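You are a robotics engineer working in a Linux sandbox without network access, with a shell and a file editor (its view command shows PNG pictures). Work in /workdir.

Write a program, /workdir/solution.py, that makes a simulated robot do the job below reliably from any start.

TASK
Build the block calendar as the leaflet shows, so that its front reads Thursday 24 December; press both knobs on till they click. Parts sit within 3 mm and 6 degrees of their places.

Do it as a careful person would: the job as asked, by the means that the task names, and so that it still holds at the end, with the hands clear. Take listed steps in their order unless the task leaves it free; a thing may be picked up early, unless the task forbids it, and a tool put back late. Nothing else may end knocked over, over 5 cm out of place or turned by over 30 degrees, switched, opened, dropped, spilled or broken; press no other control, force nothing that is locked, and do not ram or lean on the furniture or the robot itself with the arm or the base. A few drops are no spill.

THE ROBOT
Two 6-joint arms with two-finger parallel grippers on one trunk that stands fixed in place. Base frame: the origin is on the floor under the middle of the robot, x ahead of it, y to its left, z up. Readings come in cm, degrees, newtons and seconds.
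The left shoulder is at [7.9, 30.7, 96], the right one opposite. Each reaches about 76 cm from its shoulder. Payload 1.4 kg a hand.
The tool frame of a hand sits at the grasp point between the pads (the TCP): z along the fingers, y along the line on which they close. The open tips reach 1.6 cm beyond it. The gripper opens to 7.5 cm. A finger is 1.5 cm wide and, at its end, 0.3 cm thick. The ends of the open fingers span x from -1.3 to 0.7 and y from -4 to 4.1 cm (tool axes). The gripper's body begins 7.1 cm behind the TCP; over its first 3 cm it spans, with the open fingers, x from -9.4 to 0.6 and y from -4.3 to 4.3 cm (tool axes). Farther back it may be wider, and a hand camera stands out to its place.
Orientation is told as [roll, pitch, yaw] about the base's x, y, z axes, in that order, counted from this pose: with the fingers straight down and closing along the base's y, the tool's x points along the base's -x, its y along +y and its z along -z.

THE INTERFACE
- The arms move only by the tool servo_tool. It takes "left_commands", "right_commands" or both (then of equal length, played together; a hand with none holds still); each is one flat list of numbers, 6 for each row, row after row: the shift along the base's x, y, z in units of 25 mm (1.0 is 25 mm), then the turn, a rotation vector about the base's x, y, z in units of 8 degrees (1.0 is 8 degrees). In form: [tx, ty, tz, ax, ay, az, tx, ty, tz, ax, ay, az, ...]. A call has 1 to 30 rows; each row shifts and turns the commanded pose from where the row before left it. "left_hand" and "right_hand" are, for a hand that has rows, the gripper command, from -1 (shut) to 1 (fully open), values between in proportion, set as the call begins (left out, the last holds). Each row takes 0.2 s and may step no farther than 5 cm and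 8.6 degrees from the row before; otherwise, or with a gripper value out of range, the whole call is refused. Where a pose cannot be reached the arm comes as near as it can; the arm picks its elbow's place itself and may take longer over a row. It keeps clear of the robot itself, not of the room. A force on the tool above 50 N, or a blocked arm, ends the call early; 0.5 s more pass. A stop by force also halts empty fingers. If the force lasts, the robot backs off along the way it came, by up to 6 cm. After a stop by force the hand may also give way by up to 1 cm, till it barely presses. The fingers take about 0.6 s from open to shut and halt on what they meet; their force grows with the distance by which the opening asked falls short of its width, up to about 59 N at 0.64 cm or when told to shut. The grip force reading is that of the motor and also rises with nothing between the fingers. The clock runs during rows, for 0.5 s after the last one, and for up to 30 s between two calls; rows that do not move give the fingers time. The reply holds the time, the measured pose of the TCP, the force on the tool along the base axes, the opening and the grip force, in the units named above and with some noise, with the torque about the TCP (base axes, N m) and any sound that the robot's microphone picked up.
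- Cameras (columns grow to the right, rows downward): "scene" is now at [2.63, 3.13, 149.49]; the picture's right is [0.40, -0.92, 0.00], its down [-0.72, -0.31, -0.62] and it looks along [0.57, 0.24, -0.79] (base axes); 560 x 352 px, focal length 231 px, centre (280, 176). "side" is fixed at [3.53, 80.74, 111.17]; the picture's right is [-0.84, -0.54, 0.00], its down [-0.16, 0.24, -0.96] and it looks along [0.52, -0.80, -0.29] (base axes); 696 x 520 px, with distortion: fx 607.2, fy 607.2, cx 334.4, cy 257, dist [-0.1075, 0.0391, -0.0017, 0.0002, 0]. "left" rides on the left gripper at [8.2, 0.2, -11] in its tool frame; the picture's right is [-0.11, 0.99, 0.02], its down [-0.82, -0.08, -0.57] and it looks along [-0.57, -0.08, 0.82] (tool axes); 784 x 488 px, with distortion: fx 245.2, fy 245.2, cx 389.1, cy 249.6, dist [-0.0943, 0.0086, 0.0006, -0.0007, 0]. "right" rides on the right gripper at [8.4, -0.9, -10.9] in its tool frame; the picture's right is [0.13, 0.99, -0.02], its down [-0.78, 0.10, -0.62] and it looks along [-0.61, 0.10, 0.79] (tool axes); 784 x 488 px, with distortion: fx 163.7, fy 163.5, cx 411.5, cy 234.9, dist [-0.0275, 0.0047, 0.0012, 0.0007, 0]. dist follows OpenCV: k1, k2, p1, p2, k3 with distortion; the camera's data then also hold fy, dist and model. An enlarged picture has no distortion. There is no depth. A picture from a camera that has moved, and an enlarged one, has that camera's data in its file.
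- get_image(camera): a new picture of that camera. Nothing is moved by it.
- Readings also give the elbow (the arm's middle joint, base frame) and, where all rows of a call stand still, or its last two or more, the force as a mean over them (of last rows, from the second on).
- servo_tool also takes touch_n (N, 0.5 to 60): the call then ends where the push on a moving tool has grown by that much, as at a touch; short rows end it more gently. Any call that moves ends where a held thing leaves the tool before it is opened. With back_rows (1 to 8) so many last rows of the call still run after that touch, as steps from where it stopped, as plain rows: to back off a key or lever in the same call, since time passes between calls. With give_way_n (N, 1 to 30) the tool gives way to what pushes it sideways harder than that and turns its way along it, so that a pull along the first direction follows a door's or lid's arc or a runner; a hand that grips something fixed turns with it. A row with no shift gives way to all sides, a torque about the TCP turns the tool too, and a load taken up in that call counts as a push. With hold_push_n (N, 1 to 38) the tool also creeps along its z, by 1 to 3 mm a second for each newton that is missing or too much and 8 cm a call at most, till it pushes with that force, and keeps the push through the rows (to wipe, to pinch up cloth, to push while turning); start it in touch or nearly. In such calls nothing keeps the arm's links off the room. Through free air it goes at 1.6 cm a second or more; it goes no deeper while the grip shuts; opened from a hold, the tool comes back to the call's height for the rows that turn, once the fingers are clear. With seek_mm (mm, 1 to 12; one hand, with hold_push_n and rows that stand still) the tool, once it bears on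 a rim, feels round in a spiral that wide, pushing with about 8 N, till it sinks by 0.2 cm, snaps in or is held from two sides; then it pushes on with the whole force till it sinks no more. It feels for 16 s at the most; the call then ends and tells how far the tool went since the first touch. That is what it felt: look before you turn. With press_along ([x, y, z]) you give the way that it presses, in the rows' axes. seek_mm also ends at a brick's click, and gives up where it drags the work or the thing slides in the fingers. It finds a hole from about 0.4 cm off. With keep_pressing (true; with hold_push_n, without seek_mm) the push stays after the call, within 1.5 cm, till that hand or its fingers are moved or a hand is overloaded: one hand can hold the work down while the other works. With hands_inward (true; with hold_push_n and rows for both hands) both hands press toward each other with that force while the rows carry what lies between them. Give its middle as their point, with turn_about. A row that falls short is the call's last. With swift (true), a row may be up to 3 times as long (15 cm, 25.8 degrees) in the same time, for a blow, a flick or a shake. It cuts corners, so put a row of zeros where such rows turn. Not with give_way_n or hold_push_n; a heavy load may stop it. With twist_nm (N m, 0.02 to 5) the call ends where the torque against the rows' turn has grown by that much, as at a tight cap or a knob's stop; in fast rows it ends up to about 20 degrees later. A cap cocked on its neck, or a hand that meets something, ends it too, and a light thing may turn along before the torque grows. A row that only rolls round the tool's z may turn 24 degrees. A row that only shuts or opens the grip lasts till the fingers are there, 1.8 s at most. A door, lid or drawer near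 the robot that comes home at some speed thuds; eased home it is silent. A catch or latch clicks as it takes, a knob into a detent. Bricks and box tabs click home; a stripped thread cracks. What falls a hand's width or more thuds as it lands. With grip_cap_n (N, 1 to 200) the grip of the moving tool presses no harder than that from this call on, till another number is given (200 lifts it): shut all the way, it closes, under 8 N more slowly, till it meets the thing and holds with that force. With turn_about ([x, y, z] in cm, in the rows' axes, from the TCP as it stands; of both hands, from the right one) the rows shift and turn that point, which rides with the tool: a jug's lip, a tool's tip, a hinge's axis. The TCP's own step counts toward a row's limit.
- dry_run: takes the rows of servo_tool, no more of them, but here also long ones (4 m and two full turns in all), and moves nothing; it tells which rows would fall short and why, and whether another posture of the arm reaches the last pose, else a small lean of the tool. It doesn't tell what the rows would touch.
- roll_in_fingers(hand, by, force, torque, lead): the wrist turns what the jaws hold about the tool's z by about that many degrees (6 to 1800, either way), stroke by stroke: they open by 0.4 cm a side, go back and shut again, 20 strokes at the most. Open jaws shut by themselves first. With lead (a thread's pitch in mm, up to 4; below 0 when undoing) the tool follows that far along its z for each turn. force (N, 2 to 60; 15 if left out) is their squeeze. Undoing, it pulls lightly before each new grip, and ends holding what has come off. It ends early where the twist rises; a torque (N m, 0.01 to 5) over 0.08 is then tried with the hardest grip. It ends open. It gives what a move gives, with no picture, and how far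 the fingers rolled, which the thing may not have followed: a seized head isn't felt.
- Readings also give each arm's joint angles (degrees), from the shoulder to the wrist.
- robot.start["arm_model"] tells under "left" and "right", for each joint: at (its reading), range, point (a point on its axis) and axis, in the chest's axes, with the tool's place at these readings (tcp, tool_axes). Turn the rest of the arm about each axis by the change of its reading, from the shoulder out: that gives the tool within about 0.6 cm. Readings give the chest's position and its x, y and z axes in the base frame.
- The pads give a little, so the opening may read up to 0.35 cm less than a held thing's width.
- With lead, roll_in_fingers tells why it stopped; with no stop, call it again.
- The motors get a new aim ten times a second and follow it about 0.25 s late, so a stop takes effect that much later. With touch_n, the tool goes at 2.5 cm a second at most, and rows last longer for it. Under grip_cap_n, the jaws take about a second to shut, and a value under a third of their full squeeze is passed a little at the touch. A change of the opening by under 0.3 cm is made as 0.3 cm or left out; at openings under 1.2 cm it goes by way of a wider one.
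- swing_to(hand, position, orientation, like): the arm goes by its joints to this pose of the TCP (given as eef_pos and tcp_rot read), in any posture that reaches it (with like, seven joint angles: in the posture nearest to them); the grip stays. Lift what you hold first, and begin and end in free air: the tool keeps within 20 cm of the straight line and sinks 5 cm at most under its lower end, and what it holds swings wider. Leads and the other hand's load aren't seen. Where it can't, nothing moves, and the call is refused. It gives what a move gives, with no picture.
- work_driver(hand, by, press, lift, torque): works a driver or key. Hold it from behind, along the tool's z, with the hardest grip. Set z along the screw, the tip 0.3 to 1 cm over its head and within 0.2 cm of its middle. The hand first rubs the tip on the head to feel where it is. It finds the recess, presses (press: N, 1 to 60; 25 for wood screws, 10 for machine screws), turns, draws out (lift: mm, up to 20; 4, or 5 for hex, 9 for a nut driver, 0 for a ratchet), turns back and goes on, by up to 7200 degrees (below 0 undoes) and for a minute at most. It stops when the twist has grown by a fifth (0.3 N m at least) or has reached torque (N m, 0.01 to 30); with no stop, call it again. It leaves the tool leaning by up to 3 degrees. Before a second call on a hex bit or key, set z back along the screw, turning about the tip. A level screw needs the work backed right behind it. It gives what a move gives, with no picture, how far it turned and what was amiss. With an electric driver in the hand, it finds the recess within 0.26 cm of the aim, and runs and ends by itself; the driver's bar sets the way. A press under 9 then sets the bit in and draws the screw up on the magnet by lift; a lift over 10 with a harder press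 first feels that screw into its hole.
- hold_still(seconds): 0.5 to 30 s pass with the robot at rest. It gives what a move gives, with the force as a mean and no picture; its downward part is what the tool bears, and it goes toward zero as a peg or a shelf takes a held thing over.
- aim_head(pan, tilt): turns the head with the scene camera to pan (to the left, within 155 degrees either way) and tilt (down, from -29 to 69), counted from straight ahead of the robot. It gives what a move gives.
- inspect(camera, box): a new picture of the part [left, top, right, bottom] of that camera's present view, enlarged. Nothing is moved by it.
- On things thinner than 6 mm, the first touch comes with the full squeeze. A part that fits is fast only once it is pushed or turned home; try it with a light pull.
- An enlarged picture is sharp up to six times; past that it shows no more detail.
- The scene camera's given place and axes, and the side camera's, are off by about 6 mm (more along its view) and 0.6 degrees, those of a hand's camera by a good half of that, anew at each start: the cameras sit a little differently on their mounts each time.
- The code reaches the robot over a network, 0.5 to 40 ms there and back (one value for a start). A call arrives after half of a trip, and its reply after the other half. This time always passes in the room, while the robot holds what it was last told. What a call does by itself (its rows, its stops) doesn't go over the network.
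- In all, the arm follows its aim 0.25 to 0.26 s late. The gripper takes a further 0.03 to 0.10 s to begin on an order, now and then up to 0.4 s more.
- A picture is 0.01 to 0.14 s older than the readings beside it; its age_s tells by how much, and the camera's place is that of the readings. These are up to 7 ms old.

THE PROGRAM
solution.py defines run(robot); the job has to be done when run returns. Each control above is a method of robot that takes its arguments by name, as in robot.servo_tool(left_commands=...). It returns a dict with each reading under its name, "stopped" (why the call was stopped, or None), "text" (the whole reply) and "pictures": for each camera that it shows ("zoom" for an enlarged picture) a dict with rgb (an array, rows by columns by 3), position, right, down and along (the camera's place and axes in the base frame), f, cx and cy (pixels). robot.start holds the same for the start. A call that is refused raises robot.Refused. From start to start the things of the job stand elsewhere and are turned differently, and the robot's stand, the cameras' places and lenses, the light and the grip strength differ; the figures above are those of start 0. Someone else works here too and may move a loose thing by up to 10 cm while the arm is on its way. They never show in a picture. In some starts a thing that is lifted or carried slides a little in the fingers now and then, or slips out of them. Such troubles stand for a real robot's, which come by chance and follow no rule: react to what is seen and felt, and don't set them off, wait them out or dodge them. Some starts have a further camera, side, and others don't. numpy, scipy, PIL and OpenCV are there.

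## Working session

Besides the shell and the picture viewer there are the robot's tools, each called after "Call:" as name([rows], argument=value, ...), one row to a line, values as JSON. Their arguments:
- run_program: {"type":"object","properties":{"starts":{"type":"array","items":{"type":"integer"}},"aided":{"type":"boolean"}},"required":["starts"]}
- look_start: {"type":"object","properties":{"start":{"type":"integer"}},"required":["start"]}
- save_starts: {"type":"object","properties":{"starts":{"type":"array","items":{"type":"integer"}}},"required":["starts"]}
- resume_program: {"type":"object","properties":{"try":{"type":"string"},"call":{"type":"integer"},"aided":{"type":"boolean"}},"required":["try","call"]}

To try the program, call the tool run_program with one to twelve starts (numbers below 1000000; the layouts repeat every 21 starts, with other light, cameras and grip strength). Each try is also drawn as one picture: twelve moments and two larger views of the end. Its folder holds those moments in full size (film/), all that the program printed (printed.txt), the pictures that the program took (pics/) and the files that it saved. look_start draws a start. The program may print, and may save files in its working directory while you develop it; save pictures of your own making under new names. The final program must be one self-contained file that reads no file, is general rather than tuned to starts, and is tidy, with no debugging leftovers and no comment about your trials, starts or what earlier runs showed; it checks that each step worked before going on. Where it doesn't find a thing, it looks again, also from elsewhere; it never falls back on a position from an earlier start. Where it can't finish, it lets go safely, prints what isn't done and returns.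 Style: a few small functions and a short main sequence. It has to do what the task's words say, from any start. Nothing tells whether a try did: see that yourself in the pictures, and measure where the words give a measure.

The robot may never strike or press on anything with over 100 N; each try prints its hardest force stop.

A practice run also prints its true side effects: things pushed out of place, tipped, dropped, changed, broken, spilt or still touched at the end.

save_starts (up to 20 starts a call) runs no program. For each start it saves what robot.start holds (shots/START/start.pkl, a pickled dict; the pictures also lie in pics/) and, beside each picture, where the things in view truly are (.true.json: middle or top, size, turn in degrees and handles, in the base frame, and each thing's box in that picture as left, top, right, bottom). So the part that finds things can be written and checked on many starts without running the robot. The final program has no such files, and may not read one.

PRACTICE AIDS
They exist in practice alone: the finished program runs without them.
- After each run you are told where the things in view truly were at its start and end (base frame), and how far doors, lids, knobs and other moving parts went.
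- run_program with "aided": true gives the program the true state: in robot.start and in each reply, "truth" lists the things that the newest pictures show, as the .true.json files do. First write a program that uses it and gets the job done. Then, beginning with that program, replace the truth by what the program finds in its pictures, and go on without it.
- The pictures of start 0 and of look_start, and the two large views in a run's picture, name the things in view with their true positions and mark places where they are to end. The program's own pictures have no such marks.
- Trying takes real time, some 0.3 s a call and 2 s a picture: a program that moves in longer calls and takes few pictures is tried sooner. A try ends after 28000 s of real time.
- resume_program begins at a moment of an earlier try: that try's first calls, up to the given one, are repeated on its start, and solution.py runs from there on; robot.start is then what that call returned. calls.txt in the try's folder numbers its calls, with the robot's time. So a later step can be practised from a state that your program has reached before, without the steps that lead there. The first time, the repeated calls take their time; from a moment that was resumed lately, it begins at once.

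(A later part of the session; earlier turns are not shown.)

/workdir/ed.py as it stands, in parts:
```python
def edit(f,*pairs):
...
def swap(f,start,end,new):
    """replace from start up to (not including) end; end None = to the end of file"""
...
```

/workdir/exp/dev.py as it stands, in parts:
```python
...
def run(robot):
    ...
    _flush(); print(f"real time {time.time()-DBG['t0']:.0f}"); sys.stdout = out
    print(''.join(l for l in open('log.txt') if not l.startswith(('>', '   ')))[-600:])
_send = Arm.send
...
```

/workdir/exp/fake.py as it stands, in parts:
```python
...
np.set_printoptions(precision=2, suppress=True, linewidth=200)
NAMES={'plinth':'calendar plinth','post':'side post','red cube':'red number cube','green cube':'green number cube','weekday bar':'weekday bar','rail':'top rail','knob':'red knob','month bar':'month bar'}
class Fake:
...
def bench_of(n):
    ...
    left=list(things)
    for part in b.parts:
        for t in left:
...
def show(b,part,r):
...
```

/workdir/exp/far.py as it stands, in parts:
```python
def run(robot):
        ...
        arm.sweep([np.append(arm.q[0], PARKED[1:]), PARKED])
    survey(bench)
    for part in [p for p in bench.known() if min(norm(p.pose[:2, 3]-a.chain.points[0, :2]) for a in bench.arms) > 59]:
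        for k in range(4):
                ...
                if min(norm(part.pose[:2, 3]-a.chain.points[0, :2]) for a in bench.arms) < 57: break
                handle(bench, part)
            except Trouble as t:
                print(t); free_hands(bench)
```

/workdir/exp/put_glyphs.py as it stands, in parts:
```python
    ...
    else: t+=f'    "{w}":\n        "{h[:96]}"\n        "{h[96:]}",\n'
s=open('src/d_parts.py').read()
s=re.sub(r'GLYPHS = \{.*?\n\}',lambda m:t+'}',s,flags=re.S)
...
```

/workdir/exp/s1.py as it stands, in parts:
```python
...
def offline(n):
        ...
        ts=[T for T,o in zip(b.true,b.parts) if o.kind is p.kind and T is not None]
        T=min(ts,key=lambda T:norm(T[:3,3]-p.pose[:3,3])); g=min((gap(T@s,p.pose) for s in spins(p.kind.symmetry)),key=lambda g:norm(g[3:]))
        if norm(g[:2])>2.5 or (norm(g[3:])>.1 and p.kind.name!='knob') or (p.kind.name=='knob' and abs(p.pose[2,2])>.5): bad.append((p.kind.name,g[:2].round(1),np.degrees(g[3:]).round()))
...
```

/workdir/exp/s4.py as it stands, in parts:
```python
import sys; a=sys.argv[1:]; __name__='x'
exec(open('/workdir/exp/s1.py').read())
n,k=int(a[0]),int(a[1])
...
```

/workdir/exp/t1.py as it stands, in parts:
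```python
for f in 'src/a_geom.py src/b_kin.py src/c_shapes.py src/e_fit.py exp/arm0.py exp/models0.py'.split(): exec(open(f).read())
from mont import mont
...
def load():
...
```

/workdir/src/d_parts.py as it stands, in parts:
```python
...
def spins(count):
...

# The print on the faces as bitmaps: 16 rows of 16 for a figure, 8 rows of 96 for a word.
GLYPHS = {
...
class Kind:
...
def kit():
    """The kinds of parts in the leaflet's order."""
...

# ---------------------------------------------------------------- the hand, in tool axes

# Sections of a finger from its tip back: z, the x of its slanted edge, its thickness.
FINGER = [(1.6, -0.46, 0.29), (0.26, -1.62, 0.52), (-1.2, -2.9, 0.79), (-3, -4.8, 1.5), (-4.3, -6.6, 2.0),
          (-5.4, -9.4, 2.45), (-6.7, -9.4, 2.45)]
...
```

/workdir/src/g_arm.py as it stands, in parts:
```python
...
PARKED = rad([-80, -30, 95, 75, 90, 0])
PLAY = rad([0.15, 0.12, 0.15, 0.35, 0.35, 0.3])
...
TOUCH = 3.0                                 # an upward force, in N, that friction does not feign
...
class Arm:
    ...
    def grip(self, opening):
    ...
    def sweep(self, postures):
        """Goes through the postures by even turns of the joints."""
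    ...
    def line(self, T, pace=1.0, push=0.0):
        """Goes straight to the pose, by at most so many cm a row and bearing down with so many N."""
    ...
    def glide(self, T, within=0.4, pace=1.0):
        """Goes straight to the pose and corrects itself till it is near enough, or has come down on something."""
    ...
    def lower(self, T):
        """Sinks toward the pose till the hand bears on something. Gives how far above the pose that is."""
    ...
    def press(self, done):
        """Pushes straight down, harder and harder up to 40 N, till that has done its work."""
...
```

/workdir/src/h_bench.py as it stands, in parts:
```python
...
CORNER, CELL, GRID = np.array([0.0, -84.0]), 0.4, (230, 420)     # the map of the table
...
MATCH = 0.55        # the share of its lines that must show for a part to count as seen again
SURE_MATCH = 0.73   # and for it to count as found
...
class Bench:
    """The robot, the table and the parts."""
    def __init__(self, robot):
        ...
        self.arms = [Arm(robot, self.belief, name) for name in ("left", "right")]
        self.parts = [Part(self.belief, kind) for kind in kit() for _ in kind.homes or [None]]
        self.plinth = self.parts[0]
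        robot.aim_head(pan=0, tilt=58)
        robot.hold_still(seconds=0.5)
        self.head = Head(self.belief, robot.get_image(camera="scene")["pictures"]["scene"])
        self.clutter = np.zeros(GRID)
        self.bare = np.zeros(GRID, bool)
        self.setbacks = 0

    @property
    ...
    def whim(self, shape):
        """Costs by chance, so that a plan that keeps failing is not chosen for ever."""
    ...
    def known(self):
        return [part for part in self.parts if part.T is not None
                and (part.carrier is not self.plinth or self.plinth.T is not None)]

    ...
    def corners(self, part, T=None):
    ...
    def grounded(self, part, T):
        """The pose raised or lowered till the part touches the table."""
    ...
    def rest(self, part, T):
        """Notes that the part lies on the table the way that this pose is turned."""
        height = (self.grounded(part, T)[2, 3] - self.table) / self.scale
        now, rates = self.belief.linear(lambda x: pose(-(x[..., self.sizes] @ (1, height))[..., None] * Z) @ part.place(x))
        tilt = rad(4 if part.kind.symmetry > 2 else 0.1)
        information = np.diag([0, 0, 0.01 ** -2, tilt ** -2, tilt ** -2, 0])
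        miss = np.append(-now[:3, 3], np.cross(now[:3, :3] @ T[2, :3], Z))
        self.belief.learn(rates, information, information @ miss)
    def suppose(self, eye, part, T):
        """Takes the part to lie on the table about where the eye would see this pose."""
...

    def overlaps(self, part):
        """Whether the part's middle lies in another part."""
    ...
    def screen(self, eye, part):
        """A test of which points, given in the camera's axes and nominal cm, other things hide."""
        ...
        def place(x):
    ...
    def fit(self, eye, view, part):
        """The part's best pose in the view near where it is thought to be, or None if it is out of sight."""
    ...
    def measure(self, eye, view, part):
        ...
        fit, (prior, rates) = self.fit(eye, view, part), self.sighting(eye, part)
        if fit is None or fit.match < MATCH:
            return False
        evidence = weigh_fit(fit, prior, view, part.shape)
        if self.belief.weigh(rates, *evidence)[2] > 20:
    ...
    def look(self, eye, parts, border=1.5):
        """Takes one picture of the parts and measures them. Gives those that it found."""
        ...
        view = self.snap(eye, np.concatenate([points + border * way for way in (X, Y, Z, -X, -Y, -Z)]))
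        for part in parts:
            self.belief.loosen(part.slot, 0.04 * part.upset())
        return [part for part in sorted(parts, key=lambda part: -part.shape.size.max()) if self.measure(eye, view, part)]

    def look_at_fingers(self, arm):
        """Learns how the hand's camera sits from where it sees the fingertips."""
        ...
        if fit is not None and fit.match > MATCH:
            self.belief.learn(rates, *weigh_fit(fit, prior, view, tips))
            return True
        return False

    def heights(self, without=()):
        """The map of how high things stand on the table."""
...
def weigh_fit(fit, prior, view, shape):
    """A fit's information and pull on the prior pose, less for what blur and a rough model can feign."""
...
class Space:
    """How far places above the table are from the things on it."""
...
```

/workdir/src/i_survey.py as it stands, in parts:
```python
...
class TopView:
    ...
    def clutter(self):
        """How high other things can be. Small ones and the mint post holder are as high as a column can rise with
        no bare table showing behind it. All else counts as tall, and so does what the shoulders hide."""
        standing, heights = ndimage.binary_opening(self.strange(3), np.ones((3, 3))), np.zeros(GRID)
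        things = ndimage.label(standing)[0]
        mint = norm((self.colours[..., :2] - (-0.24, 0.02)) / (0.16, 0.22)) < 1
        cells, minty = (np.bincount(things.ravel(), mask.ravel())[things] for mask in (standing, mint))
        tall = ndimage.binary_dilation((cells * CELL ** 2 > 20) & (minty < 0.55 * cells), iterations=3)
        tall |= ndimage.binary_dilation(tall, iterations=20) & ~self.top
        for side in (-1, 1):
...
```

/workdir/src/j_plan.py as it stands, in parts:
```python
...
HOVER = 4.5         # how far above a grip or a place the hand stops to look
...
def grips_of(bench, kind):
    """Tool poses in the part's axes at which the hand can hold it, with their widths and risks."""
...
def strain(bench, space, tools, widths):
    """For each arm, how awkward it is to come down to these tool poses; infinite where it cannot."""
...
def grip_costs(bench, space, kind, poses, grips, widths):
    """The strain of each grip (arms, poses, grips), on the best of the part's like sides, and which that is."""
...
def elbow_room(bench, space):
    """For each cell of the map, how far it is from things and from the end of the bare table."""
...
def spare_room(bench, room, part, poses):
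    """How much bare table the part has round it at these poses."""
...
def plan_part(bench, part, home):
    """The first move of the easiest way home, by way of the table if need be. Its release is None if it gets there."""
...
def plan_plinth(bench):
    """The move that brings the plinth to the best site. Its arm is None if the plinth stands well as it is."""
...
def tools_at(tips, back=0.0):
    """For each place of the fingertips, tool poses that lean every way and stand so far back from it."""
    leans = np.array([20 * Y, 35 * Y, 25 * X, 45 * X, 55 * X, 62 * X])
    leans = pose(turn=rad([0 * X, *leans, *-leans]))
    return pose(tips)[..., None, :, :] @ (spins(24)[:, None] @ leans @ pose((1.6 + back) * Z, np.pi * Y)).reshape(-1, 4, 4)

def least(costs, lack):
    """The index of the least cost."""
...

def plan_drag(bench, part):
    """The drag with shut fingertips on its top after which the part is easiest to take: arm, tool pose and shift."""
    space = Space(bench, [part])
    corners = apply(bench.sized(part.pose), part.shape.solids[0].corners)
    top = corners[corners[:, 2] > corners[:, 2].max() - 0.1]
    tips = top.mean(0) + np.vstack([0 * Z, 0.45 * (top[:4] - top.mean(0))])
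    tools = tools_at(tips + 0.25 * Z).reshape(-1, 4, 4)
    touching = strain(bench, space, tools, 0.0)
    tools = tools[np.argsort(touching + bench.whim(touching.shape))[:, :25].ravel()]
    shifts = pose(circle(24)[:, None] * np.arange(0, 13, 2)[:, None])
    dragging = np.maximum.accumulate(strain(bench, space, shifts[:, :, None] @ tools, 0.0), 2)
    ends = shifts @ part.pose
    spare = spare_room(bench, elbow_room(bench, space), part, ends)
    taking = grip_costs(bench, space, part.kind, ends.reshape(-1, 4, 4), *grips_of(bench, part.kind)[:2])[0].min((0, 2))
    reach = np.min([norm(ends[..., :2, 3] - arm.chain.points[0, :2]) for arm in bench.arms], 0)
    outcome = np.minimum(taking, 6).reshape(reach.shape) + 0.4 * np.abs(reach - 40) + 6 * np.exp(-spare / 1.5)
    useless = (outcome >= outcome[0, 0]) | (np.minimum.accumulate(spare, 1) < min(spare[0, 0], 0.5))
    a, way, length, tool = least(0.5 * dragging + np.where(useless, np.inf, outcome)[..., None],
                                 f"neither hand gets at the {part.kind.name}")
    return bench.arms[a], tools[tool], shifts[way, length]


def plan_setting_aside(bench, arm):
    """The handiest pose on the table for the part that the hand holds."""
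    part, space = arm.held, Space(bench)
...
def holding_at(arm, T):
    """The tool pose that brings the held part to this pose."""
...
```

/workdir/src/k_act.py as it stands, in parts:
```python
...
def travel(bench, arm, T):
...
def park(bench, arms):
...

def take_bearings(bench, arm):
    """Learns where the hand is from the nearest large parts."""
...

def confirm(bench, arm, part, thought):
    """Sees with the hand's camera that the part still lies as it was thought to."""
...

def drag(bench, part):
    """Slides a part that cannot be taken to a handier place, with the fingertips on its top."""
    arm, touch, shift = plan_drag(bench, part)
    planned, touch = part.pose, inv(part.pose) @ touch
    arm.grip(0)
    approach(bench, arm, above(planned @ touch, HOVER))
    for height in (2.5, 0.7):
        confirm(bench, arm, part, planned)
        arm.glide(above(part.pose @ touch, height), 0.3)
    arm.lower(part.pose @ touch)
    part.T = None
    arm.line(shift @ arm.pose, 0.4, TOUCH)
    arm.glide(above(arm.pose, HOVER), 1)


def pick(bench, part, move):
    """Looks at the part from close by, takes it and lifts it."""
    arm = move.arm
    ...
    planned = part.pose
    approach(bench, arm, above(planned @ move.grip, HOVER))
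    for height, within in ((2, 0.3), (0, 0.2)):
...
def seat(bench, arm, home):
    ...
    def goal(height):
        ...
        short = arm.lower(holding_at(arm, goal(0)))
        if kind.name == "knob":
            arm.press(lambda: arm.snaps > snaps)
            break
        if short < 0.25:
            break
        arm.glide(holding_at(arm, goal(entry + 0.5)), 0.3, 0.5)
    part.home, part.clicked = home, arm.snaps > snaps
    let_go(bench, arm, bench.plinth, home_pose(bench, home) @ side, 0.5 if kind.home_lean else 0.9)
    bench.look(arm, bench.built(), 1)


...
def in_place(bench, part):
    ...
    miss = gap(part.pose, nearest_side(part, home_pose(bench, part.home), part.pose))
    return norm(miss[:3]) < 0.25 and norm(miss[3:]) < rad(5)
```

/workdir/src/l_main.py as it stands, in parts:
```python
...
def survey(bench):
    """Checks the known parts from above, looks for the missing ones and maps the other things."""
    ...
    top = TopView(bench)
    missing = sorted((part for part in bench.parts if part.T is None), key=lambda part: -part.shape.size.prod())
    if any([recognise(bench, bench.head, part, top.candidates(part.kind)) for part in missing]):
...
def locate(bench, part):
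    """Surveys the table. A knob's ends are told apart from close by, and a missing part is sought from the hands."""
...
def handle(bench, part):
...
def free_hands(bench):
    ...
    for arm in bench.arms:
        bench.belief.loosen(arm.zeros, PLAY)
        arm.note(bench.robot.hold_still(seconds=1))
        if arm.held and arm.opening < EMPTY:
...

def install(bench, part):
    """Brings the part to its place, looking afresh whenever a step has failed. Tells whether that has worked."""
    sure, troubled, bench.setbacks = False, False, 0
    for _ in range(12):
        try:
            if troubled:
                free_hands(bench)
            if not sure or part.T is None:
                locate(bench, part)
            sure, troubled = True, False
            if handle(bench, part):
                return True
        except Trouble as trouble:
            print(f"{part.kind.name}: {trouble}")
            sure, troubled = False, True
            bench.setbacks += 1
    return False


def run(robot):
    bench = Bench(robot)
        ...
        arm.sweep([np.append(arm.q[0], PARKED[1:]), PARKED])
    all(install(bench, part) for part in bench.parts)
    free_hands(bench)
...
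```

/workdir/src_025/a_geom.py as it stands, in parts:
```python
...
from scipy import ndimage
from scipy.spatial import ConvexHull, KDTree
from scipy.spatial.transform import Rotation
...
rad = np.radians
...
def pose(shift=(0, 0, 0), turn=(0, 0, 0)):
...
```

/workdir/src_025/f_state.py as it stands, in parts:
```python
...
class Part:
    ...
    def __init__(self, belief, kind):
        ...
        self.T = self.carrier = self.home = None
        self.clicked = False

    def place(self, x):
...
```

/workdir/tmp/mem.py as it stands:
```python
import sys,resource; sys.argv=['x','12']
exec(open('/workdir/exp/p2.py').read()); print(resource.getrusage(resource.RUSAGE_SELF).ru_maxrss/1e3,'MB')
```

```bash
cd /workdir && rm -f tmp/*.png && grep -n -A12 "drag ..rail" runs/027_start3/log.txt | cut -c1-150 | head -14; awk '$1>=205 && $1<=245' runs/027_start3/moves.txt | head -16 | cut -c1-130; python3 mont.py tmp/a.png 2 0.75 runs/027_start3/v0065.jpg runs/027_start3/v0103.jpg runs/027_start6/v0056.jpg runs/027_start6/v0058.jpg
```

```text
119:> drag ['rail'] call 209 t=153
120-   drag [ 71.87 -12.78] right by [-10.39  -6.  ] tool z [ 0.61  0.35 -0.71] y [0.61 0.35 0.71]
121-      v213 r rail        True m0.83 sh0.66 chi4 [ 0.61  0.6  -1.79] [2.1 0.6 0.8]
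122-      v214 r rail        True m0.84 sh0.66 chi1 [ 0.01 -0.07 -0.02] [0.2 0.1 0.1]
123-      v218 r rail        True m0.85 sh0.57 chi7 [-0.14  0.35  0.18] [-0.2 -0.2  0.2]
124-   lower -0.01 in 7 calls [0.58 0.34]
125-> survey [] call 228 t=175
126-      v231 s plinth      True m0.85 sh1.00 chi0 [ 0.01 -0.   -0.02] [-0.1  0.  -0. ]
127-      v232 s post        True m0.94 sh1.00 chi0 [ 0.03  0.   -0.07] [-0.   0.1  0.2]
128-      v233 s post        True m0.95 sh1.00 chi0 [ 0.05 -0.   -0.09] [-0.1 -0.1  0. ]
129-      v234 s red cube    True m0.97 sh1.00 chi0 [-0.   -0.    0.01] [ 0.  -0.5 -0.8]
130-      v235 s green cube  True m0.93 sh1.00 chi0 [ 0.   -0.01 -0.07] [-0.   0.   0.1]
131-      v236 s weekday bar True m0.87 sh1.00 chi0 [0.   0.   0.04] [ 0.1  0.  -0. ]
210 r 2 p [  9.61 -50.31 113.49] F [-0.7 -1.1  2.2] lead [-0.5 -0.1  0.  -0.  -0.2 -0.1] w 0.0
212 r 42 p [ 68.21 -11.89  79.28] F [-7.7 -2.4  2.9] lead [ 0.4  0.6 -0.4 -0.7 -0.6  0.3] w 0.0
215 r 2 p [ 67.77 -11.95  76.99] F [ 9.9  1.5 -2.1] lead [-0.2 -2.2  1.7 -1.3 -0.3  0.1] w 0.0
216 r 1 p [ 68.07 -11.81  78.4 ] F [ 7.1  0.1 -1.7] lead [-0.  -0.3  0.3  0.   0.5  0.4] w 0.0
217 r 1 p [ 67.91 -11.9   78.07] F [-3.7 -0.9  1.8] lead [-0.2  1.1 -0.6  0.6  0.4  0.2] w 0.0
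219 r 3 p [ 67.93 -11.97  76.45] F [1.4 0.1 0.6] lead [-0.3  1.4 -1.  -0.2  0.3  0.2] w 0.0
220 r 1 p [ 67.83 -11.8   75.94] F [-10.1  -2.7   2.6] lead [-0.3  0.8 -0.7  0.7 -0.3  0.2] w 0.0
221 r 1 p [ 67.97 -11.95  75.54] F [-9.5 -1.1  3. ] lead [-0.3  0.7 -0.2 -0.5 -0.2  0.2] w 0.0
222 r 1 p [ 68.11 -11.96  75.44] F [-4.5 -0.3  2.2] lead [-0.1  1.   0.2  0.   0.3  0.2] w 0.0
223 r 1 p [ 68.11 -11.92  75.44] F [-2.1 -0.4  2.6] lead [-0.1  1.4 -0.7  0.7  0.2  0. ] w 0.0
224 r 1 p [ 68.18 -11.95  75.45] F [-0.1 -0.1  0.7] lead [-0.1  1.6 -0.5  0.3  0.2 -0.1] w 0.0
225 r 2 p [ 68.54 -11.88  75.39] F [-4.3 -1.   3. ] lead [-0.   1.   0.6 -0.1  0.4 -0. ] w 0.0
226 r 1 p [ 68.52 -11.69  75.51] F [-7.5 -0.7  1.5] lead [-0.2  0.1  0.  -0.   0.1  0. ] w 0.0
227 r 30 p [ 57.69 -17.61  74.41] F [4.3 1.6 0. ] lead [-0.5 -0.6  1.5  1.3  0.2 -0.7] w 0.0
228 r 5 p [ 57.65 -17.57  78.64] F [ 5.4  0.4 -3.1] lead [-0.  -1.2  0.7  0.4  0.1 -0.1] w 0.0
230 r 34 p [ 10.07 -50.13 113.87] F [ 1.5  0.5 -1.9] lead [-1.2 -0.8  0.7 -0.   0.  -1. ] w 0.0
```

View /workdir/tmp/a.png

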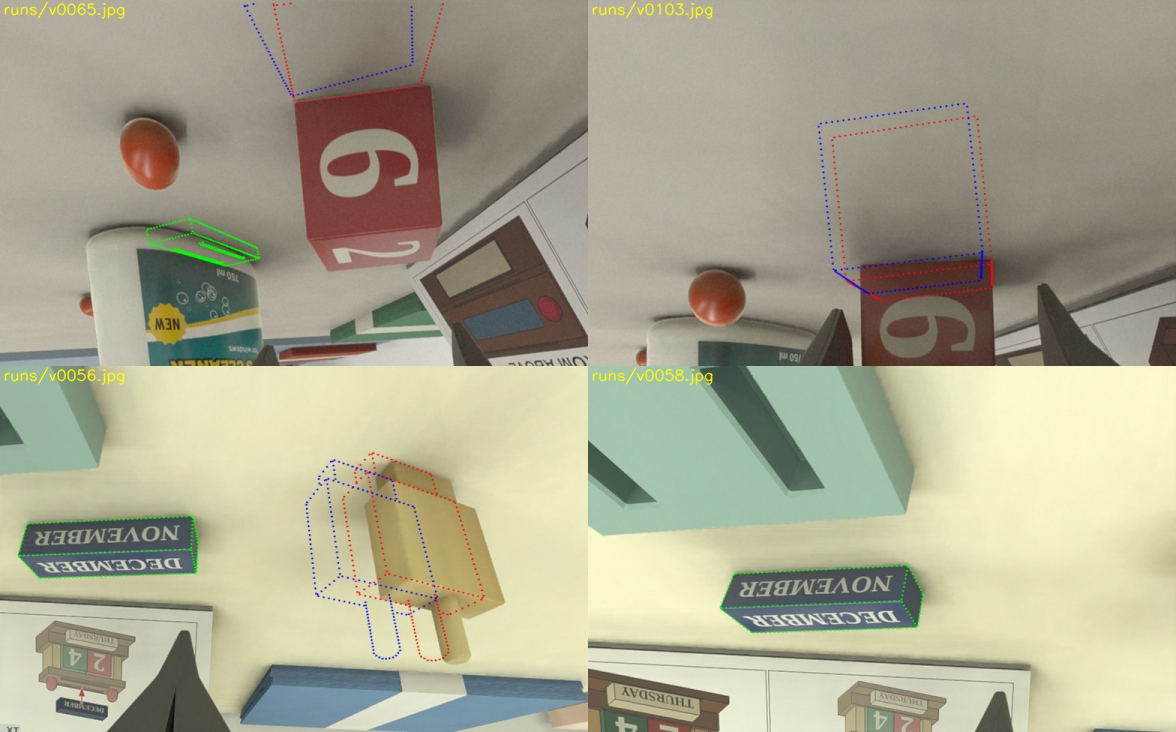

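```bash
cd /workdir
python3 - <<'EOF'
from ed import *
edit('src/h_bench.py',
("""        self.parts = [Part(self.belief, kind) for kind in kit() for _ in kind.homes or [None]]
        self.plinth = self.parts[0]
""",""),
("""        self.clutter = np.zeros(GRID)
        self.bare = np.zeros(GRID, bool)
        self.setbacks = 0
""","""        self.parts = [Part(self.belief, kind) for kind in kit() for _ in kind.homes or [None]]
        self.plinth = self.parts[0]
        self.clutter, self.bare = np.zeros(GRID), np.zeros(GRID, bool)
        self.memories, self.setbacks = [], 0
"""),
("""        height = (self.grounded(part, T)[2, 3] - self.table) / self.scale
""","""        up = T[2, :3].round()
        height = -(part.shape.corners @ up).min()
"""),
("np.cross(now[:3, :3] @ T[2, :3], Z)","np.cross(now[:3, :3] @ up, Z)"),
('''    def overlaps(self, part):''','''    def remember(self):
        """Keeps what is now known of the table, the arms and the cameras."""
        rig = slice(self.plinth.slot.start)
        self.memories.append((self.belief.x[rig].copy(), self.belief.spread[rig, rig].copy()))

    def doubt(self):
        """Goes back to what was last kept, since a wrong sighting may have spoilt what has been learnt since."""
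        belief, count = self.belief, self.plinth.slot.start
        seen = {part: inv(self.head.camera(belief.x)) @ part.pose for part in self.known() if part.carrier is None}
        belief.x[:count], spread = self.memories.pop() if len(self.memories) > 1 else self.memories[0]
        belief.spread = block_diag(spread, belief.spread[count:, count:])
        for part, T in seen.items():
            self.suppose(self.head, part, self.head.camera(belief.x) @ T)

    def overlaps(self, part):'''),
("""        if fit is None or fit.match < MATCH:
            return False
""","""        if fit is None:
            return False
        leeway = norm(gap(prior, fit.T)[:3]) + np.sqrt(np.trace(rates[:3] @ self.belief.spread @ rates[:3].T))
        if fit.match < np.interp(leeway, (0.5, 1.2), (MATCH, SURE_MATCH)):
            return False
"""))
edit('src/h_bench.py',("up = T[2, :3].round()","up = unit(T[2, :3] * (np.abs(T[2, :3]) > 0.2))"))
edit('src/a_geom.py',("from scipy.spatial import C","from scipy.linalg import block_diag\nfrom scipy.spatial import C"))
swap('src/k_act.py','def take_bearings','def confirm','''def take_bearings(bench, arm, target):
    """Learns where the hand is from the nearest large parts other than its target."""
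    camera, marks = inv(arm.camera(bench.belief.x)), {}
    for part in bench.known():
        point = (camera @ part.pose)[:3, 3]
        if part.carrier is None and part is not target and part.shape.size.max() > 3 and norm(point) < 40:
            if unit(point)[2] > 0.7 and not bench.screen(arm, part)(point[None] / bench.scale)[0]:
                marks[part] = norm(point)
    if marks:
        bench.look(arm, sorted(marks, key=marks.get)[:3], 2.5)


def approach(bench, arm, T, target=None):
    """Brings the hand to this pose, with the other arm out of its way."""
    park(bench, [other for other in bench.arms if other is not arm])
    travel(bench, arm, T)
    take_bearings(bench, arm, target)


''')
swap('src/k_act.py','def drag','def pick','''def drag(bench, part):
    """Slides a part that cannot be taken to a handier place, with the shut fingertips hooked behind it."""
    arm, hook, shift = plan_drag(bench, part)
    planned, hook = part.pose, inv(part.pose) @ hook
    top = bench.corners(part)[:, 2].max() - bench.table
    arm.grip(0)
    approach(bench, arm, above(planned @ hook, max(HOVER, top + 2)), part)
    for height in (top + 1.5, top + 0.3):
        confirm(bench, arm, part, planned)
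        arm.glide(above(part.pose @ hook, height), 0.3)
    hook, part.T = part.pose @ hook, None
    arm.lower(above(hook, 0.8))
    arm.line(shift @ hook, 0.4, TOUCH / 2)
    arm.glide(above(arm.pose, HOVER), 1)


''')
edit('src/k_act.py',("above(planned @ move.grip, HOVER))","above(planned @ move.grip, HOVER), part)"))
swap('src/j_plan.py','def plan_drag','def plan_setting_aside','''def plan_drag(bench, part):
    """The drag through its middle after which the part is easiest to take: the arm, its first pose and the shift."""
    space, middle = Space(bench, [part]), part.pose[:3, 3]
    contacts, along = Solid(bench.corners(part)).outline(middle + 1e3 * Z, 80)
    contacts[:, 2], ways = bench.table + 0.6, unit((middle - contacts) * (1, 1, 0))
    square = np.abs(dot(ways, along)) < 0.6
    tools = tools_at((contacts - 1.1 * ways)[square])
    hooking = strain(bench, space, tools, 0.0)
    easiest = np.hstack(np.argsort(hooking + bench.whim(hooking.shape))[..., :6])
    tools = np.take_along_axis(tools, easiest[..., None, None], 1)
    shifts = pose(ways[square, None] * np.arange(0, 11, 2)[:, None])
    dragging = np.maximum.accumulate(strain(bench, space, shifts[:, :, None] @ tools[:, None], 0.0), 2)
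    ends = shifts @ part.pose
    spare = spare_room(bench, elbow_room(bench, space), part, ends)
    taking = grip_costs(bench, space, part.kind, ends.reshape(-1, 4, 4), *grips_of(bench, part.kind)[:2])[0].min((0, 2))
    reach = np.min([norm(ends[..., :2, 3] - arm.chain.points[0, :2]) for arm in bench.arms], 0)
    outcome = np.minimum(taking, 6).reshape(reach.shape) + 0.6 * np.abs(reach - 40) + 5 * np.exp(-spare)
    useless = (outcome >= outcome[0, 0]) | (np.minimum.accumulate(spare, 1) < min(spare[0, 0], 0.5))
    a, way, length, tool = least(0.4 * dragging + np.where(useless, np.inf, outcome)[..., None],
                                 f"neither hand gets at the {part.kind.name}")
    return bench.arms[a], tools[way, tool], shifts[way, length]


''')
edit('src/j_plan.py',("45 * X, 55 * X, 62 * X]","40 * X, 50 * X, 57 * X]"),
("    return pose(tips)[..., None, :, :] @ (spins(24)[:, None] @ leans @ pose((1.6 + back) * Z, np.pi * Y)).reshape(-1, 4, 4)",
 "    tools = spins(24)[:, None] @ leans @ pose((-0.3, 0, 1.6 + back), np.pi * Y)\n    return pose(tips)[..., None, :, :] @ tools.reshape(-1, 4, 4)"))
swap('src/l_main.py','def install','def run','''def install(bench, part):
    """Brings the part to its place, looking afresh whenever a step has failed. Tells whether that has worked."""
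    bench.setbacks, smooth = 0, False
    for _ in range(14):
        try:
            if not smooth or part.T is None:
                free_hands(bench)
                locate(bench, part)
            done, smooth = handle(bench, part), True
            bench.remember()
            if done:
                return True
        except Trouble as trouble:
            print(f"{part.kind.name}: {trouble}")
            bench.setbacks, smooth = bench.setbacks + 1, False
            bench.doubt()
    return False


''')
edit('src/l_main.py',("        bench.belief.loosen(arm.zeros, PLAY)\n",""),("    all(install","    bench.remember()\n    all(install"))
edit('exp/far.py',("    survey(bench)\n","    bench.remember(); survey(bench)\n"),("handle(bench, part)\n","handle(bench, part); bench.remember()\n"),("print(t); ","print(t); bench.doubt(); "))
EOF
cat > exp/p4.py <<'EOF'
exec(open('/workdir/exp/fake.py').read())
def chain_of(n,k,at=None):
    b=bench_of(n); b.clutter,b.bare,sz,Ts=pickle.load(open(f'data/m{n}.pkl','rb')); b.belief.x[b.sizes]=sz
    for i,(p,T) in enumerate(zip(b.parts,Ts)): p.T=T if i>=k else None
    if k: b.plinth.T=b.grounded(b.plinth,pose((33,5,0),-rad(50)*Z))
    p=b.parts[k]; out=[]
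    if at: p.T[:2,3]=at
    for _ in range(5):
        out.append(str(p.pose[:2,3].round()))
        r=plan_part(b,p,p.kind.homes[0]) if k else plan_plinth(b)
        if r: out.append(show(b,p,r)); break
        t=time.time()
        try: a,s,e=plan_drag(b,p); out.append(f"DRAG{a.name[0]}{np.degrees(np.arccos(-s[2,2])):.0f}({time.time()-t:.0f}s)"); p.T=e@p.T
        except Trouble: out.append('STUCK'); break
    print(n,p.kind.name,*out,flush=True)
for a in [(1,5),(3,3),(3,6),(5,9),(6,9),(6,9,(67.2,6.7)),(7,0),(16,8),(18,6),(19,6)]: chain_of(*a)
EOF
python3 exp/p4.py
```

```text
1 weekday bar [ 61. -16.] DRAGr25(0s) [ 51. -15.] r0>H
3 red cube [67. 19.] DRAGl57(0s) [58. 23.] l22>44,-27/65
3 rail [ 70. -13.] DRAGr50(0s) [ 61. -17.] r15>H
5 month bar [ 62. -14.] DRAGr25(0s) [ 53. -18.] r0>42,18/62
6 month bar [67. 13.] DRAGl50(0s) [64. 23.] DRAGl25(0s) [54. 23.] l7>35,-20/62
6 month bar [67.  7.] STUCK
7 plinth [58. 19.] DRAGl25(0s) [53. 15.] l0>27,-0/0
16 knob [66.  1.] DRAGr50(3s) [68.  3.] DRAGr57(3s) [68.  5.] STUCK
18 rail [ 58. -19.] DRAGr25(0s) [ 48. -20.] r0>H
19 rail [ 68. -12.] DRAGr40(0s) [ 58. -13.] l45>47,13/45
```

```bash
cd /workdir && rm -f tmp/*.png && cat > tmp/v.py <<'EOF'
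import sys; __name__='x'
exec(open('/workdir/exp/s1.py').read())
ims=[]
for n in (6,16):
    b=offline(n); top=survey(b); h=b.heights()
    im=np.clip(200*np.exp(top.colours@np.float32([(0,0,1),(1,0,0),(1,1,1)])),0,255); m=b.clutter>0
    im[m]=.55*im[m]+.45*cv2.applyColorMap(np.uint8(np.minimum(h*32,255)),cv2.COLORMAP_JET)[m]
    im=cv2.resize(np.uint8(im[110:220,160:290][::-1,::-1]),None,fx=5,fy=5,interpolation=cv2.INTER_NEAREST)
    for x in range(50,90,10): cv2.putText(im,f'-{x}',(0,int((220-x/.4)*5)+4),0,.4,(0,0,0))
    ims.append(im); print([(t['name'],t['size'],t['centre'],t['yaw'],t['tilt']) for t in b.left if t['name'] in('leaflet','post holder')], np.unique(b.clutter[135:165,205:245],return_counts=True))
cv2.imwrite('tmp/a.png',np.hstack(ims))
EOF
python3 tmp/v.py
```

```text
[('post holder', [10.3, 4.9, 1.9], [59.9, 6.6, 74.4], -84.0, 0)] (array([0., 1., 2., 3., 4., 5., 6.]), array([746,  55,  63,  54,  60,  51, 171]))
[('post holder', [11.3, 5.4, 2.1], [59.7, 6.0, 74.9], -65.0, 0)] (array([0., 1., 2., 3., 4., 5., 6.]), array([665,  53,  65,  58,  57,  58, 244]))
```

View /workdir/tmp/a.png

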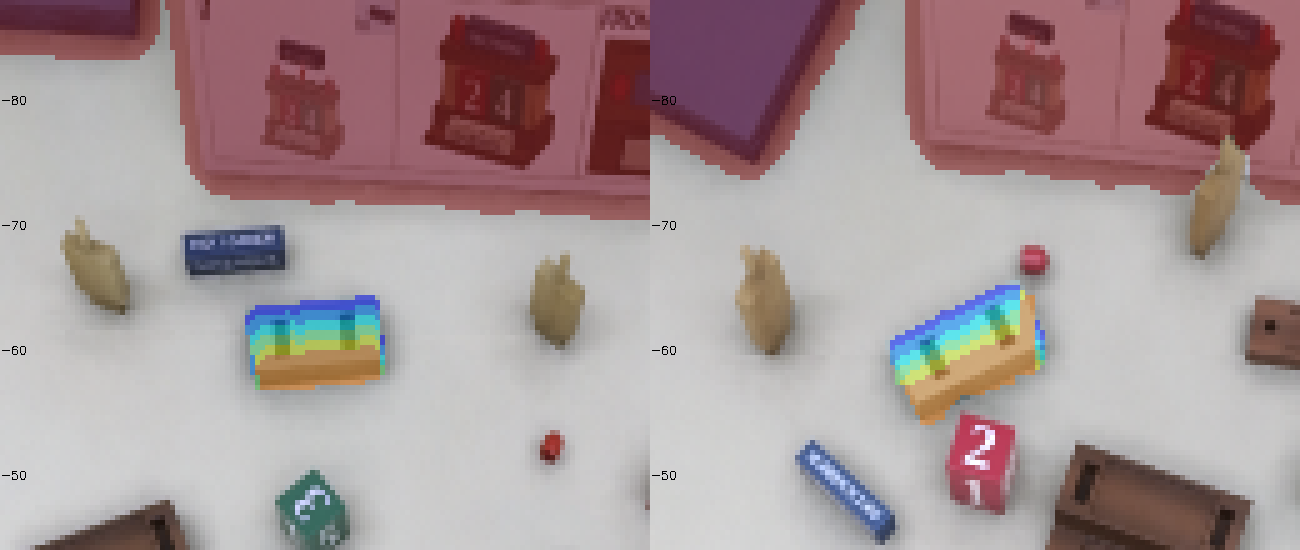

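```bash
cd /workdir && rm -f tmp/*.png && python3 - <<'EOF'
from ed import *
edit('src/d_parts.py',
('''# The print on the faces''','''def holder_shape():
    shape = Shape([box(11.1, 5.3, 2.06)])
    for x in (-2.78, 2.78):
        shape.pocket((x, 0, 1.03), 1.28, 3.26)
    return shape


# The print on the faces'''),
('''    ]


# ---------------------------------------------------------------- the hand''','''    ]


def holder():
    """It lies among the parts, but does not belong to the calendar."""
    return Kind("post holder", holder_shape(), (-0.24, 0.02, -0.2), [], 0, ROLLS)


# ---------------------------------------------------------------- the hand'''))
edit('src/h_bench.py',
("        self.plinth = self.parts[0]\n","        self.plinth, self.things = self.parts[0], [*self.parts, Part(self.belief, holder())]\n"),
("return [part for part in self.parts if part.T is not None","return [part for part in self.things if part.T is not None"))
edit('src/l_main.py',("(part for part in bench.parts if part.T is None)","(part for part in bench.things if part.T is None)"))
edit('src/i_survey.py',
('''        """How high other things can be. Small ones and the mint post holder are as high as a column can rise with
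        no bare table showing behind it. All else counts as tall, and so does what the shoulders hide."""''',
'''        """How high other things can be. Small ones are as high as a column can rise with no bare table showing
        behind it. All else counts as tall, and so does what the shoulders hide."""'''),
('''        mint = norm((self.colours[..., :2] - (-0.24, 0.02)) / (0.16, 0.22)) < 1
        cells, minty = (np.bincount(things.ravel(), mask.ravel())[things] for mask in (standing, mint))
        tall = ndimage.binary_dilation((cells * CELL ** 2 > 20) & (minty < 0.55 * cells), iterations=3)
''','''        areas = np.bincount(things.ravel(), standing.ravel())[things] * CELL ** 2
        tall = ndimage.binary_dilation(areas > 20, iterations=3)
'''))
edit('src/j_plan.py',("    useless = (outcome >= outcome[0, 0]) | (np.minimum.accumulate(spare, 1) < min(spare[0, 0], 0.5))\n",
"""    useless = (outcome >= outcome[0, 0]) | (reach > max(reach[0, 0], 52))
    useless |= np.minimum.accumulate(spare, 1) < min(spare[0, 0], 0.5)
"""))
edit('exp/fake.py',("'month bar':'month bar'}","'month bar':'month bar','post holder':'post holder'}"),("for part in b.parts:","for part in b.things:"))
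s=open('exp/s1.py').read().replace('b.parts','b.things').replace("        T=min(ts,","        if not ts: continue\n        T=min(ts,").replace("spins(p.kind.symmetry)","spins(p.kind.symmetry if p in b.parts else 2)").replace("cv2.imwrite('tmp/a.png'","cv2.imwrite(f'tmp/m{n}.png'"); open('exp/s1.py','w').write(s)
edit('exp/p2.py',("zip(b.parts,Ts)","zip(b.things,Ts)")); edit('exp/p4.py',("zip(b.parts,Ts)","zip(b.things,Ts)"))
EOF
(python3 exp/s1.py 0 1 2 3 4 5 6 7 8 9 > tmp/a.txt 2>&1) & python3 exp/s1.py 10 11 12 13 14 15 16 17 18 19 > tmp/b.txt 2>&1; wait; grep -h '^[0-9]\|holder' tmp/a.txt tmp/b.txt | sed 's/array//g' | cut -c1-190; python3 exp/p4.py
```

```text
0 16s pl87 po86 ra90 re97 gr89 po90 po93 we89 mo94 kn95 kn92 | [-0.17 -0.  ] []
1 22s pl95 po84 ra96 re93 gr96 po86 po98 we94 mo94 kn91 kn96 | [ 1.32 -0.03] []
2 13s pl96 po82 ra97 re91 gr94 po93 po88 we90 mo97 kn95 kn96 | [ 0.26 -0.02] []
3 18s pl85 po78 ra95 re96 gr93 po93 po92 we88 mo94 kn91 kn91 | [-0.15 -0.01] [('knob', ([ -0.9, -24.9]), ([ -0.,  -0., 142.]))]
4 21s pl86 po83 ra97 re93 gr92 po90 po93 we94 mo94 kn96 kn94 | [-0.29  0.  ] []
5 8s pl92 po91 ra98 re96 gr93 po93 po89 we90 mo97 kn96 kn93 | [-0.23 -0.01] []
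6 8s pl94 po94 ra94 re97 gr94 po93 po95 we92 mo97 kn96 kn93 | [-0.12 -0.01] []
7 12s pl91 po95 ra92 re93 gr93 po95 po87 we93 mo91 kn92 kn94 | [-0.29 -0.  ] []
8 14s pl88 po90 ra95 re99 gr97 po92 po95 we86 mo86 kn97 kn96 | [ 0.42 -0.02] []
9 7s pl92 po84 ra97 re93 gr95 po95 po91 we88 mo89 kn90 kn95 | [ 0.8  -0.03] []
post holder [-0.24  0.02 -0.09] [-0.26 -0.07 -0.25] [-0.18  0.09  0.03]
10 15s pl90 po87 ra96 re92 gr87 po92 po91 we93 mo96 kn97 kn86 | [-0.44  0.02] []
11 16s pl91 po83 ra96 re92 gr93 po90 po87 we90 mo90 kn93 kn96 | [-0.07  0.  ] []
12 13s pl89 po94 ra93 re95 gr93 po91 po92 we97 mo97 kn89 kn89 | [-0.41 -0.01] []
13 16s pl90 po80 ra97 re92 gr89 po89 po87 we88 mo90 kn93 kn93 | [ 1.62 -0.02] []
14 12s pl94 po92 ra96 re95 gr90 po91 po86 we94 mo99 kn96 kn92 | [-0.51  0.01] []
15 13s pl89 po94 ra96 re95 gr90 po95 po86 we92 mo93 kn93 kn91 | [ 0.81 -0.02] []
16 14s pl94 po82 ra93 re93 gr89 po92 po88 we91 mo92 kn91 kn97 | [ 0.67 -0.  ] []
17 9s pl93 po94 ra98 re92 gr94 po92 po91 we91 mo95 kn92 kn97 | [ 0.97 -0.  ] []
18 10s pl94 po94 ra95 re90 gr93 po89 po89 we88 mo97 kn96 kn98 | [ 0.14 -0.01] []
19 14s pl89 po87 ra96 re96 gr94 po92 po91 we96 mo97 kn97 kn96 | [ 0.12 -0.01] []
post holder [-0.21  0.05 -0.15] [-0.24 -0.05 -0.27] [-0.17  0.11  0.04]
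1 weekday bar [ 61. -16.] DRAGr25(0s) [ 51. -15.] r0>H
3 red cube [67. 19.] DRAGl57(0s) [58. 24.] l22>44,-27/65
3 rail [ 70. -13.] DRAGr50(0s) [ 61. -17.] r22>H
5 month bar [ 62. -14.] DRAGr25(0s) [ 52. -18.] r0>42,18/62
6 month bar [67. 13.] DRAGl40(0s) [64. 22.] DRAGl25(0s) [54. 23.] l7>35,-20/62
6 month bar [67.  7.] DRAGl40(0s) [64. 16.] DRAGl40(0s) [55. 19.] l7>44,-27/62
7 plinth [58. 19.] DRAGl25(0s) [53. 15.] l0>27,-0/0
16 knob [67.  1.] DRAGr57(3s) [58. -4.] r45>30,-9/30
18 rail [ 58. -19.] DRAGr25(0s) [ 48. -20.] r0>H
19 rail [ 68. -12.] DRAGr40(0s) [ 58. -12.] l45>47,13/45
```

```bash
cd /workdir && grep 'red cube' runs/026_start19/log.txt | sed -n '/in place/,$p' | awk '{c=$8; sub("chi","",c); if (c+0>=4 || /in place/) print}' | cut -c1-110; for d in runs/02[56]_start*; do grep "heard: snap" $d/log.txt | awk '{print $2}' | while read c; do awk -v c=$c -v d=$d '$1==c-1 || $1==c {s=$0; sub(/.*F /,"",s); sub(/ lead.*/,"",s); printf "%s ", s} END {print d}' $d/moves.txt; done; done; grep -h 'in place' runs/026*/log.txt | grep False | cut -c1-100; grep -h '   lower' runs/026*/log.txt | awk '$2>0.3' | wc -l;  grep -h '   lower' runs/026*/log.txt | wc -l; grep -h 'heard' runs/02[56]*/log.txt | grep -v snap | cut -c1-200
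```

```text
   in place? True red cube [ 0.03  0.05 -0.05] [ 1.  -0.4  0.1]
      v625 l red cube    True m0.95 sh0.31 chi13 [-0.32 -0.02 -0.09] [-1.2  2.9  3.3]
      v629 l red cube    True m0.97 sh0.31 chi8 [-0.27  0.03 -0.06] [-1.4  2.7  3.2]
      v637 l red cube    True m0.97 sh0.32 chi6 [-0.24  0.06 -0.05] [-1.4  2.5  2.9]
      v639 l red cube    True m0.92 sh0.31 chi4 [-0.16 -0.05 -0.05] [-1.2  2.   2.5]
   in place? False red cube [-0.03 -0.27  0.04] [ 3.2  0.  -0.1]
[ 0.4  0.5 15.5] [-0.4 -0.5 18. ] runs/025_start14
[ 0.5  1.  10.2] [-0.   1.3 12.8] runs/025_start14
[0.4 0.4 8.8] [-0.1 -0.2 11.2] runs/025_start7
[-0.1  0.2  8.8] [ 0.3 -0.1 11.7] runs/025_start7
[ 0.2  0.7 16. ] [ 0.2  1.3 18. ] runs/026_start18
[ 0.2  0.3 14.4] [ 0.1 -0.1 16.4] runs/026_start18
[-0.2  0.   6.4] [ 0.7 -1.  11.3] runs/026_start19
[-0.1 -0.3  7.1] [ 0.1 -0.   8.8] runs/026_start19
[-0.   0.  21.5] [ 0.7 -1.2 23.8] runs/026_start5
[-1.5 -1.7 18.6] [-2.3 -2.3 20.7] runs/026_start5
[-0.5 -0.3  7. ] [ 1.1 -0.8  8.6] runs/026_start6
[ 1.  -1.3  7. ] [ 1.1 -1.7 10.2] runs/026_start6
   in place? False red cube [-0.03 -0.27  0.04] [ 3.2  0.  -0.1]
2
91
```

```bash
cd /workdir && for s in 5 6; do grep -B7 -A3 'does not lie' runs/026_start$s/log.txt | cut -c1-150; done
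```

```text
> plan_part ['red cube'] 5.0s at [45.59 -3.07 76.2 ] up [-0. -1. -0.] right q [ 35.  54.  69.  52. 104.  74.] tilt 15.0 to [ 34.2 -11.8] up [ 0.   -0.
> pick ['red cube'] call 216 t=209
      v220 r month bar   True m0.97 sh1.00 chi0 [0.02 0.08 0.02] [-0.2 -0.1  0.1]
      v220 r red cube    False m0.31 sh1.00 chi65 [-1.08  0.11  0.21] [-0.4  3.3 -3.3]
      v221 r red cube    False m0.19 sh1.00 chi5 [-0.37 -0.08 -0.07] [ 0.1 -0.4  0.3]
      v222 r red cube    True m0.86 sh0.98 chi19 [-1.95 -0.24 -0.1 ] [-0.4  3.9 -3.2]
    recognise r red cube 1 [41.3  -7.23 76.19] up [ 0. -1.  0.]
red cube: the red cube does not lie as it did
> free_hands [] call 222 t=219
> survey [] call 225 t=222
      v228 s plinth      True m0.94 sh0.80 chi0 [-0.02  0.01  0.  ] [0. 0. 0.]
> plan_part ['red cube'] 0.5s at [43.02 18.85 75.57] up [ 0. -0.  1.] left q [ 23.  41.  97.  42.  90. -66.] tilt 0.0 home
> pick ['red cube'] call 271 t=292
      v277 l month bar   True m0.95 sh1.00 chi0 [0.13 0.01 0.05] [ 0.1 -0.   0.1]
      v277 l red cube    False m0.27 sh1.00 chi18 [-0.79 -0.77 -0.48] [ 0.2 -1.1  1.5]
      v277 l green cube  True m0.93 sh0.84 chi0 [0.03 0.01 0.13] [ 0.   0.4 -0.4]
      v278 l red cube    False m0.15 sh1.00 chi10 [-0.26 -0.62 -0.42] [ 0.  -0.2  0.2]
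    recognise l red cube 1 NOT FOUND
red cube: the red cube does not lie as it did
> free_hands [] call 279 t=307
> survey [] call 282 t=310
      v285 s plinth      True m0.94 sh0.81 chi0 [-0.01 -0.01  0.  ] [ 0.  -0.  -0.1]
```

```bash
cd /workdir && python3 - <<'EOF'
from ed import *
edit('src/h_bench.py',
("        self.memories, self.setbacks = [], 0\n","""        self.memories, self.setbacks = [], 0
        for arm in self.arms:
            self.look_at_fingers(arm)
        self.remember()
"""),
("""            self.belief.learn(rates, *weigh_fit(fit, prior, view, tips))
            return True
        return False
""","""            self.belief.learn(rates, *weigh_fit(fit, prior, view, tips))
"""),
("""        for part in parts:
            self.belief.loosen(part.slot, 0.04 * part.upset())
""","""        for part in parts:
            if part.carrier is not self.plinth:
                self.belief.loosen(part.slot, 0.04 * part.upset())
"""))
edit('src/k_act.py',
("""        if kind.name == "knob":
            arm.press(lambda: arm.snaps > snaps)
            break
        if short < 0.25:
            break
""","""        if kind.name == "knob" and short < 0.7:
            arm.press(lambda: arm.snaps > snaps)
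        if arm.snaps > snaps if kind.name == "knob" else short < 0.25:
            break
"""),
("""        arm.glide(holding_at(arm, goal(entry + 0.5)), 0.3, 0.5)
    part.home, part.clicked = home, arm.snaps > snaps
""","""        arm.glide(holding_at(arm, goal(entry + 0.5)), 0.3, 0.5)
    else:
        raise Trouble(f"the {kind.name} does not go home")
    part.home = home
"""),
("norm(miss[:3]) < 0.25 and norm(miss[3:]) < rad(5)","norm(miss[:3]) < 0.27 and norm(miss[3:]) < rad(5.5)"))
edit('src/f_state.py',("        self.clicked = False\n",""))
swap('src/l_main.py','def install',None,'''def install(bench, part):
    """Finds the part and moves it on till it is in its place."""
    for moves in range(8):
        if not moves or part.T is None:
            locate(bench, part)
        done = handle(bench, part)
        bench.remember()
        if done:
            return
    raise Trouble(f"the {part.kind.name} does not get to its place")


def clear_view(bench):
    """Draws the arms up and swings them aside."""
    for arm in bench.arms:
        arm.sweep([np.append(arm.q[0], PARKED[1:]), PARKED])


def persist(bench, step, *arguments):
    """Takes the step, and takes it afresh with empty hands whenever it fails. Tells whether it has worked."""
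    for bench.setbacks in range(8):
        try:
            free_hands(bench)
            step(bench, *arguments)
            return True
        except (Trouble, bench.robot.Refused) as trouble:
            print(f"Setback: {trouble}")
            bench.doubt()
    return False


def run(robot):
    bench = Bench(robot)
    persist(bench, clear_view)
    for part in bench.parts:
        if not persist(bench, install, part):
            break
    persist(bench, survey)
    undone = [part.kind.name for part in bench.parts[1:] if not in_place(bench, part)]
    print(f"Not done: {', '.join(undone)}." if undone else "The calendar reads Thursday 24 December.")
''')
edit('exp/dev.py',("print(''.join(l for l in open('log.txt') if not l.startswith(('>', '   ')))[-600:])",
 "print(' | '.join(f'{n}x {l}' for l, n in collections.Counter(l.strip().replace('Setback: ', '')[:70] for l in open('log.txt') if not l.startswith(('>', '  '))).items())[-600:])"))
EOF
python3 build.py dev
```

```text
(no output)
```

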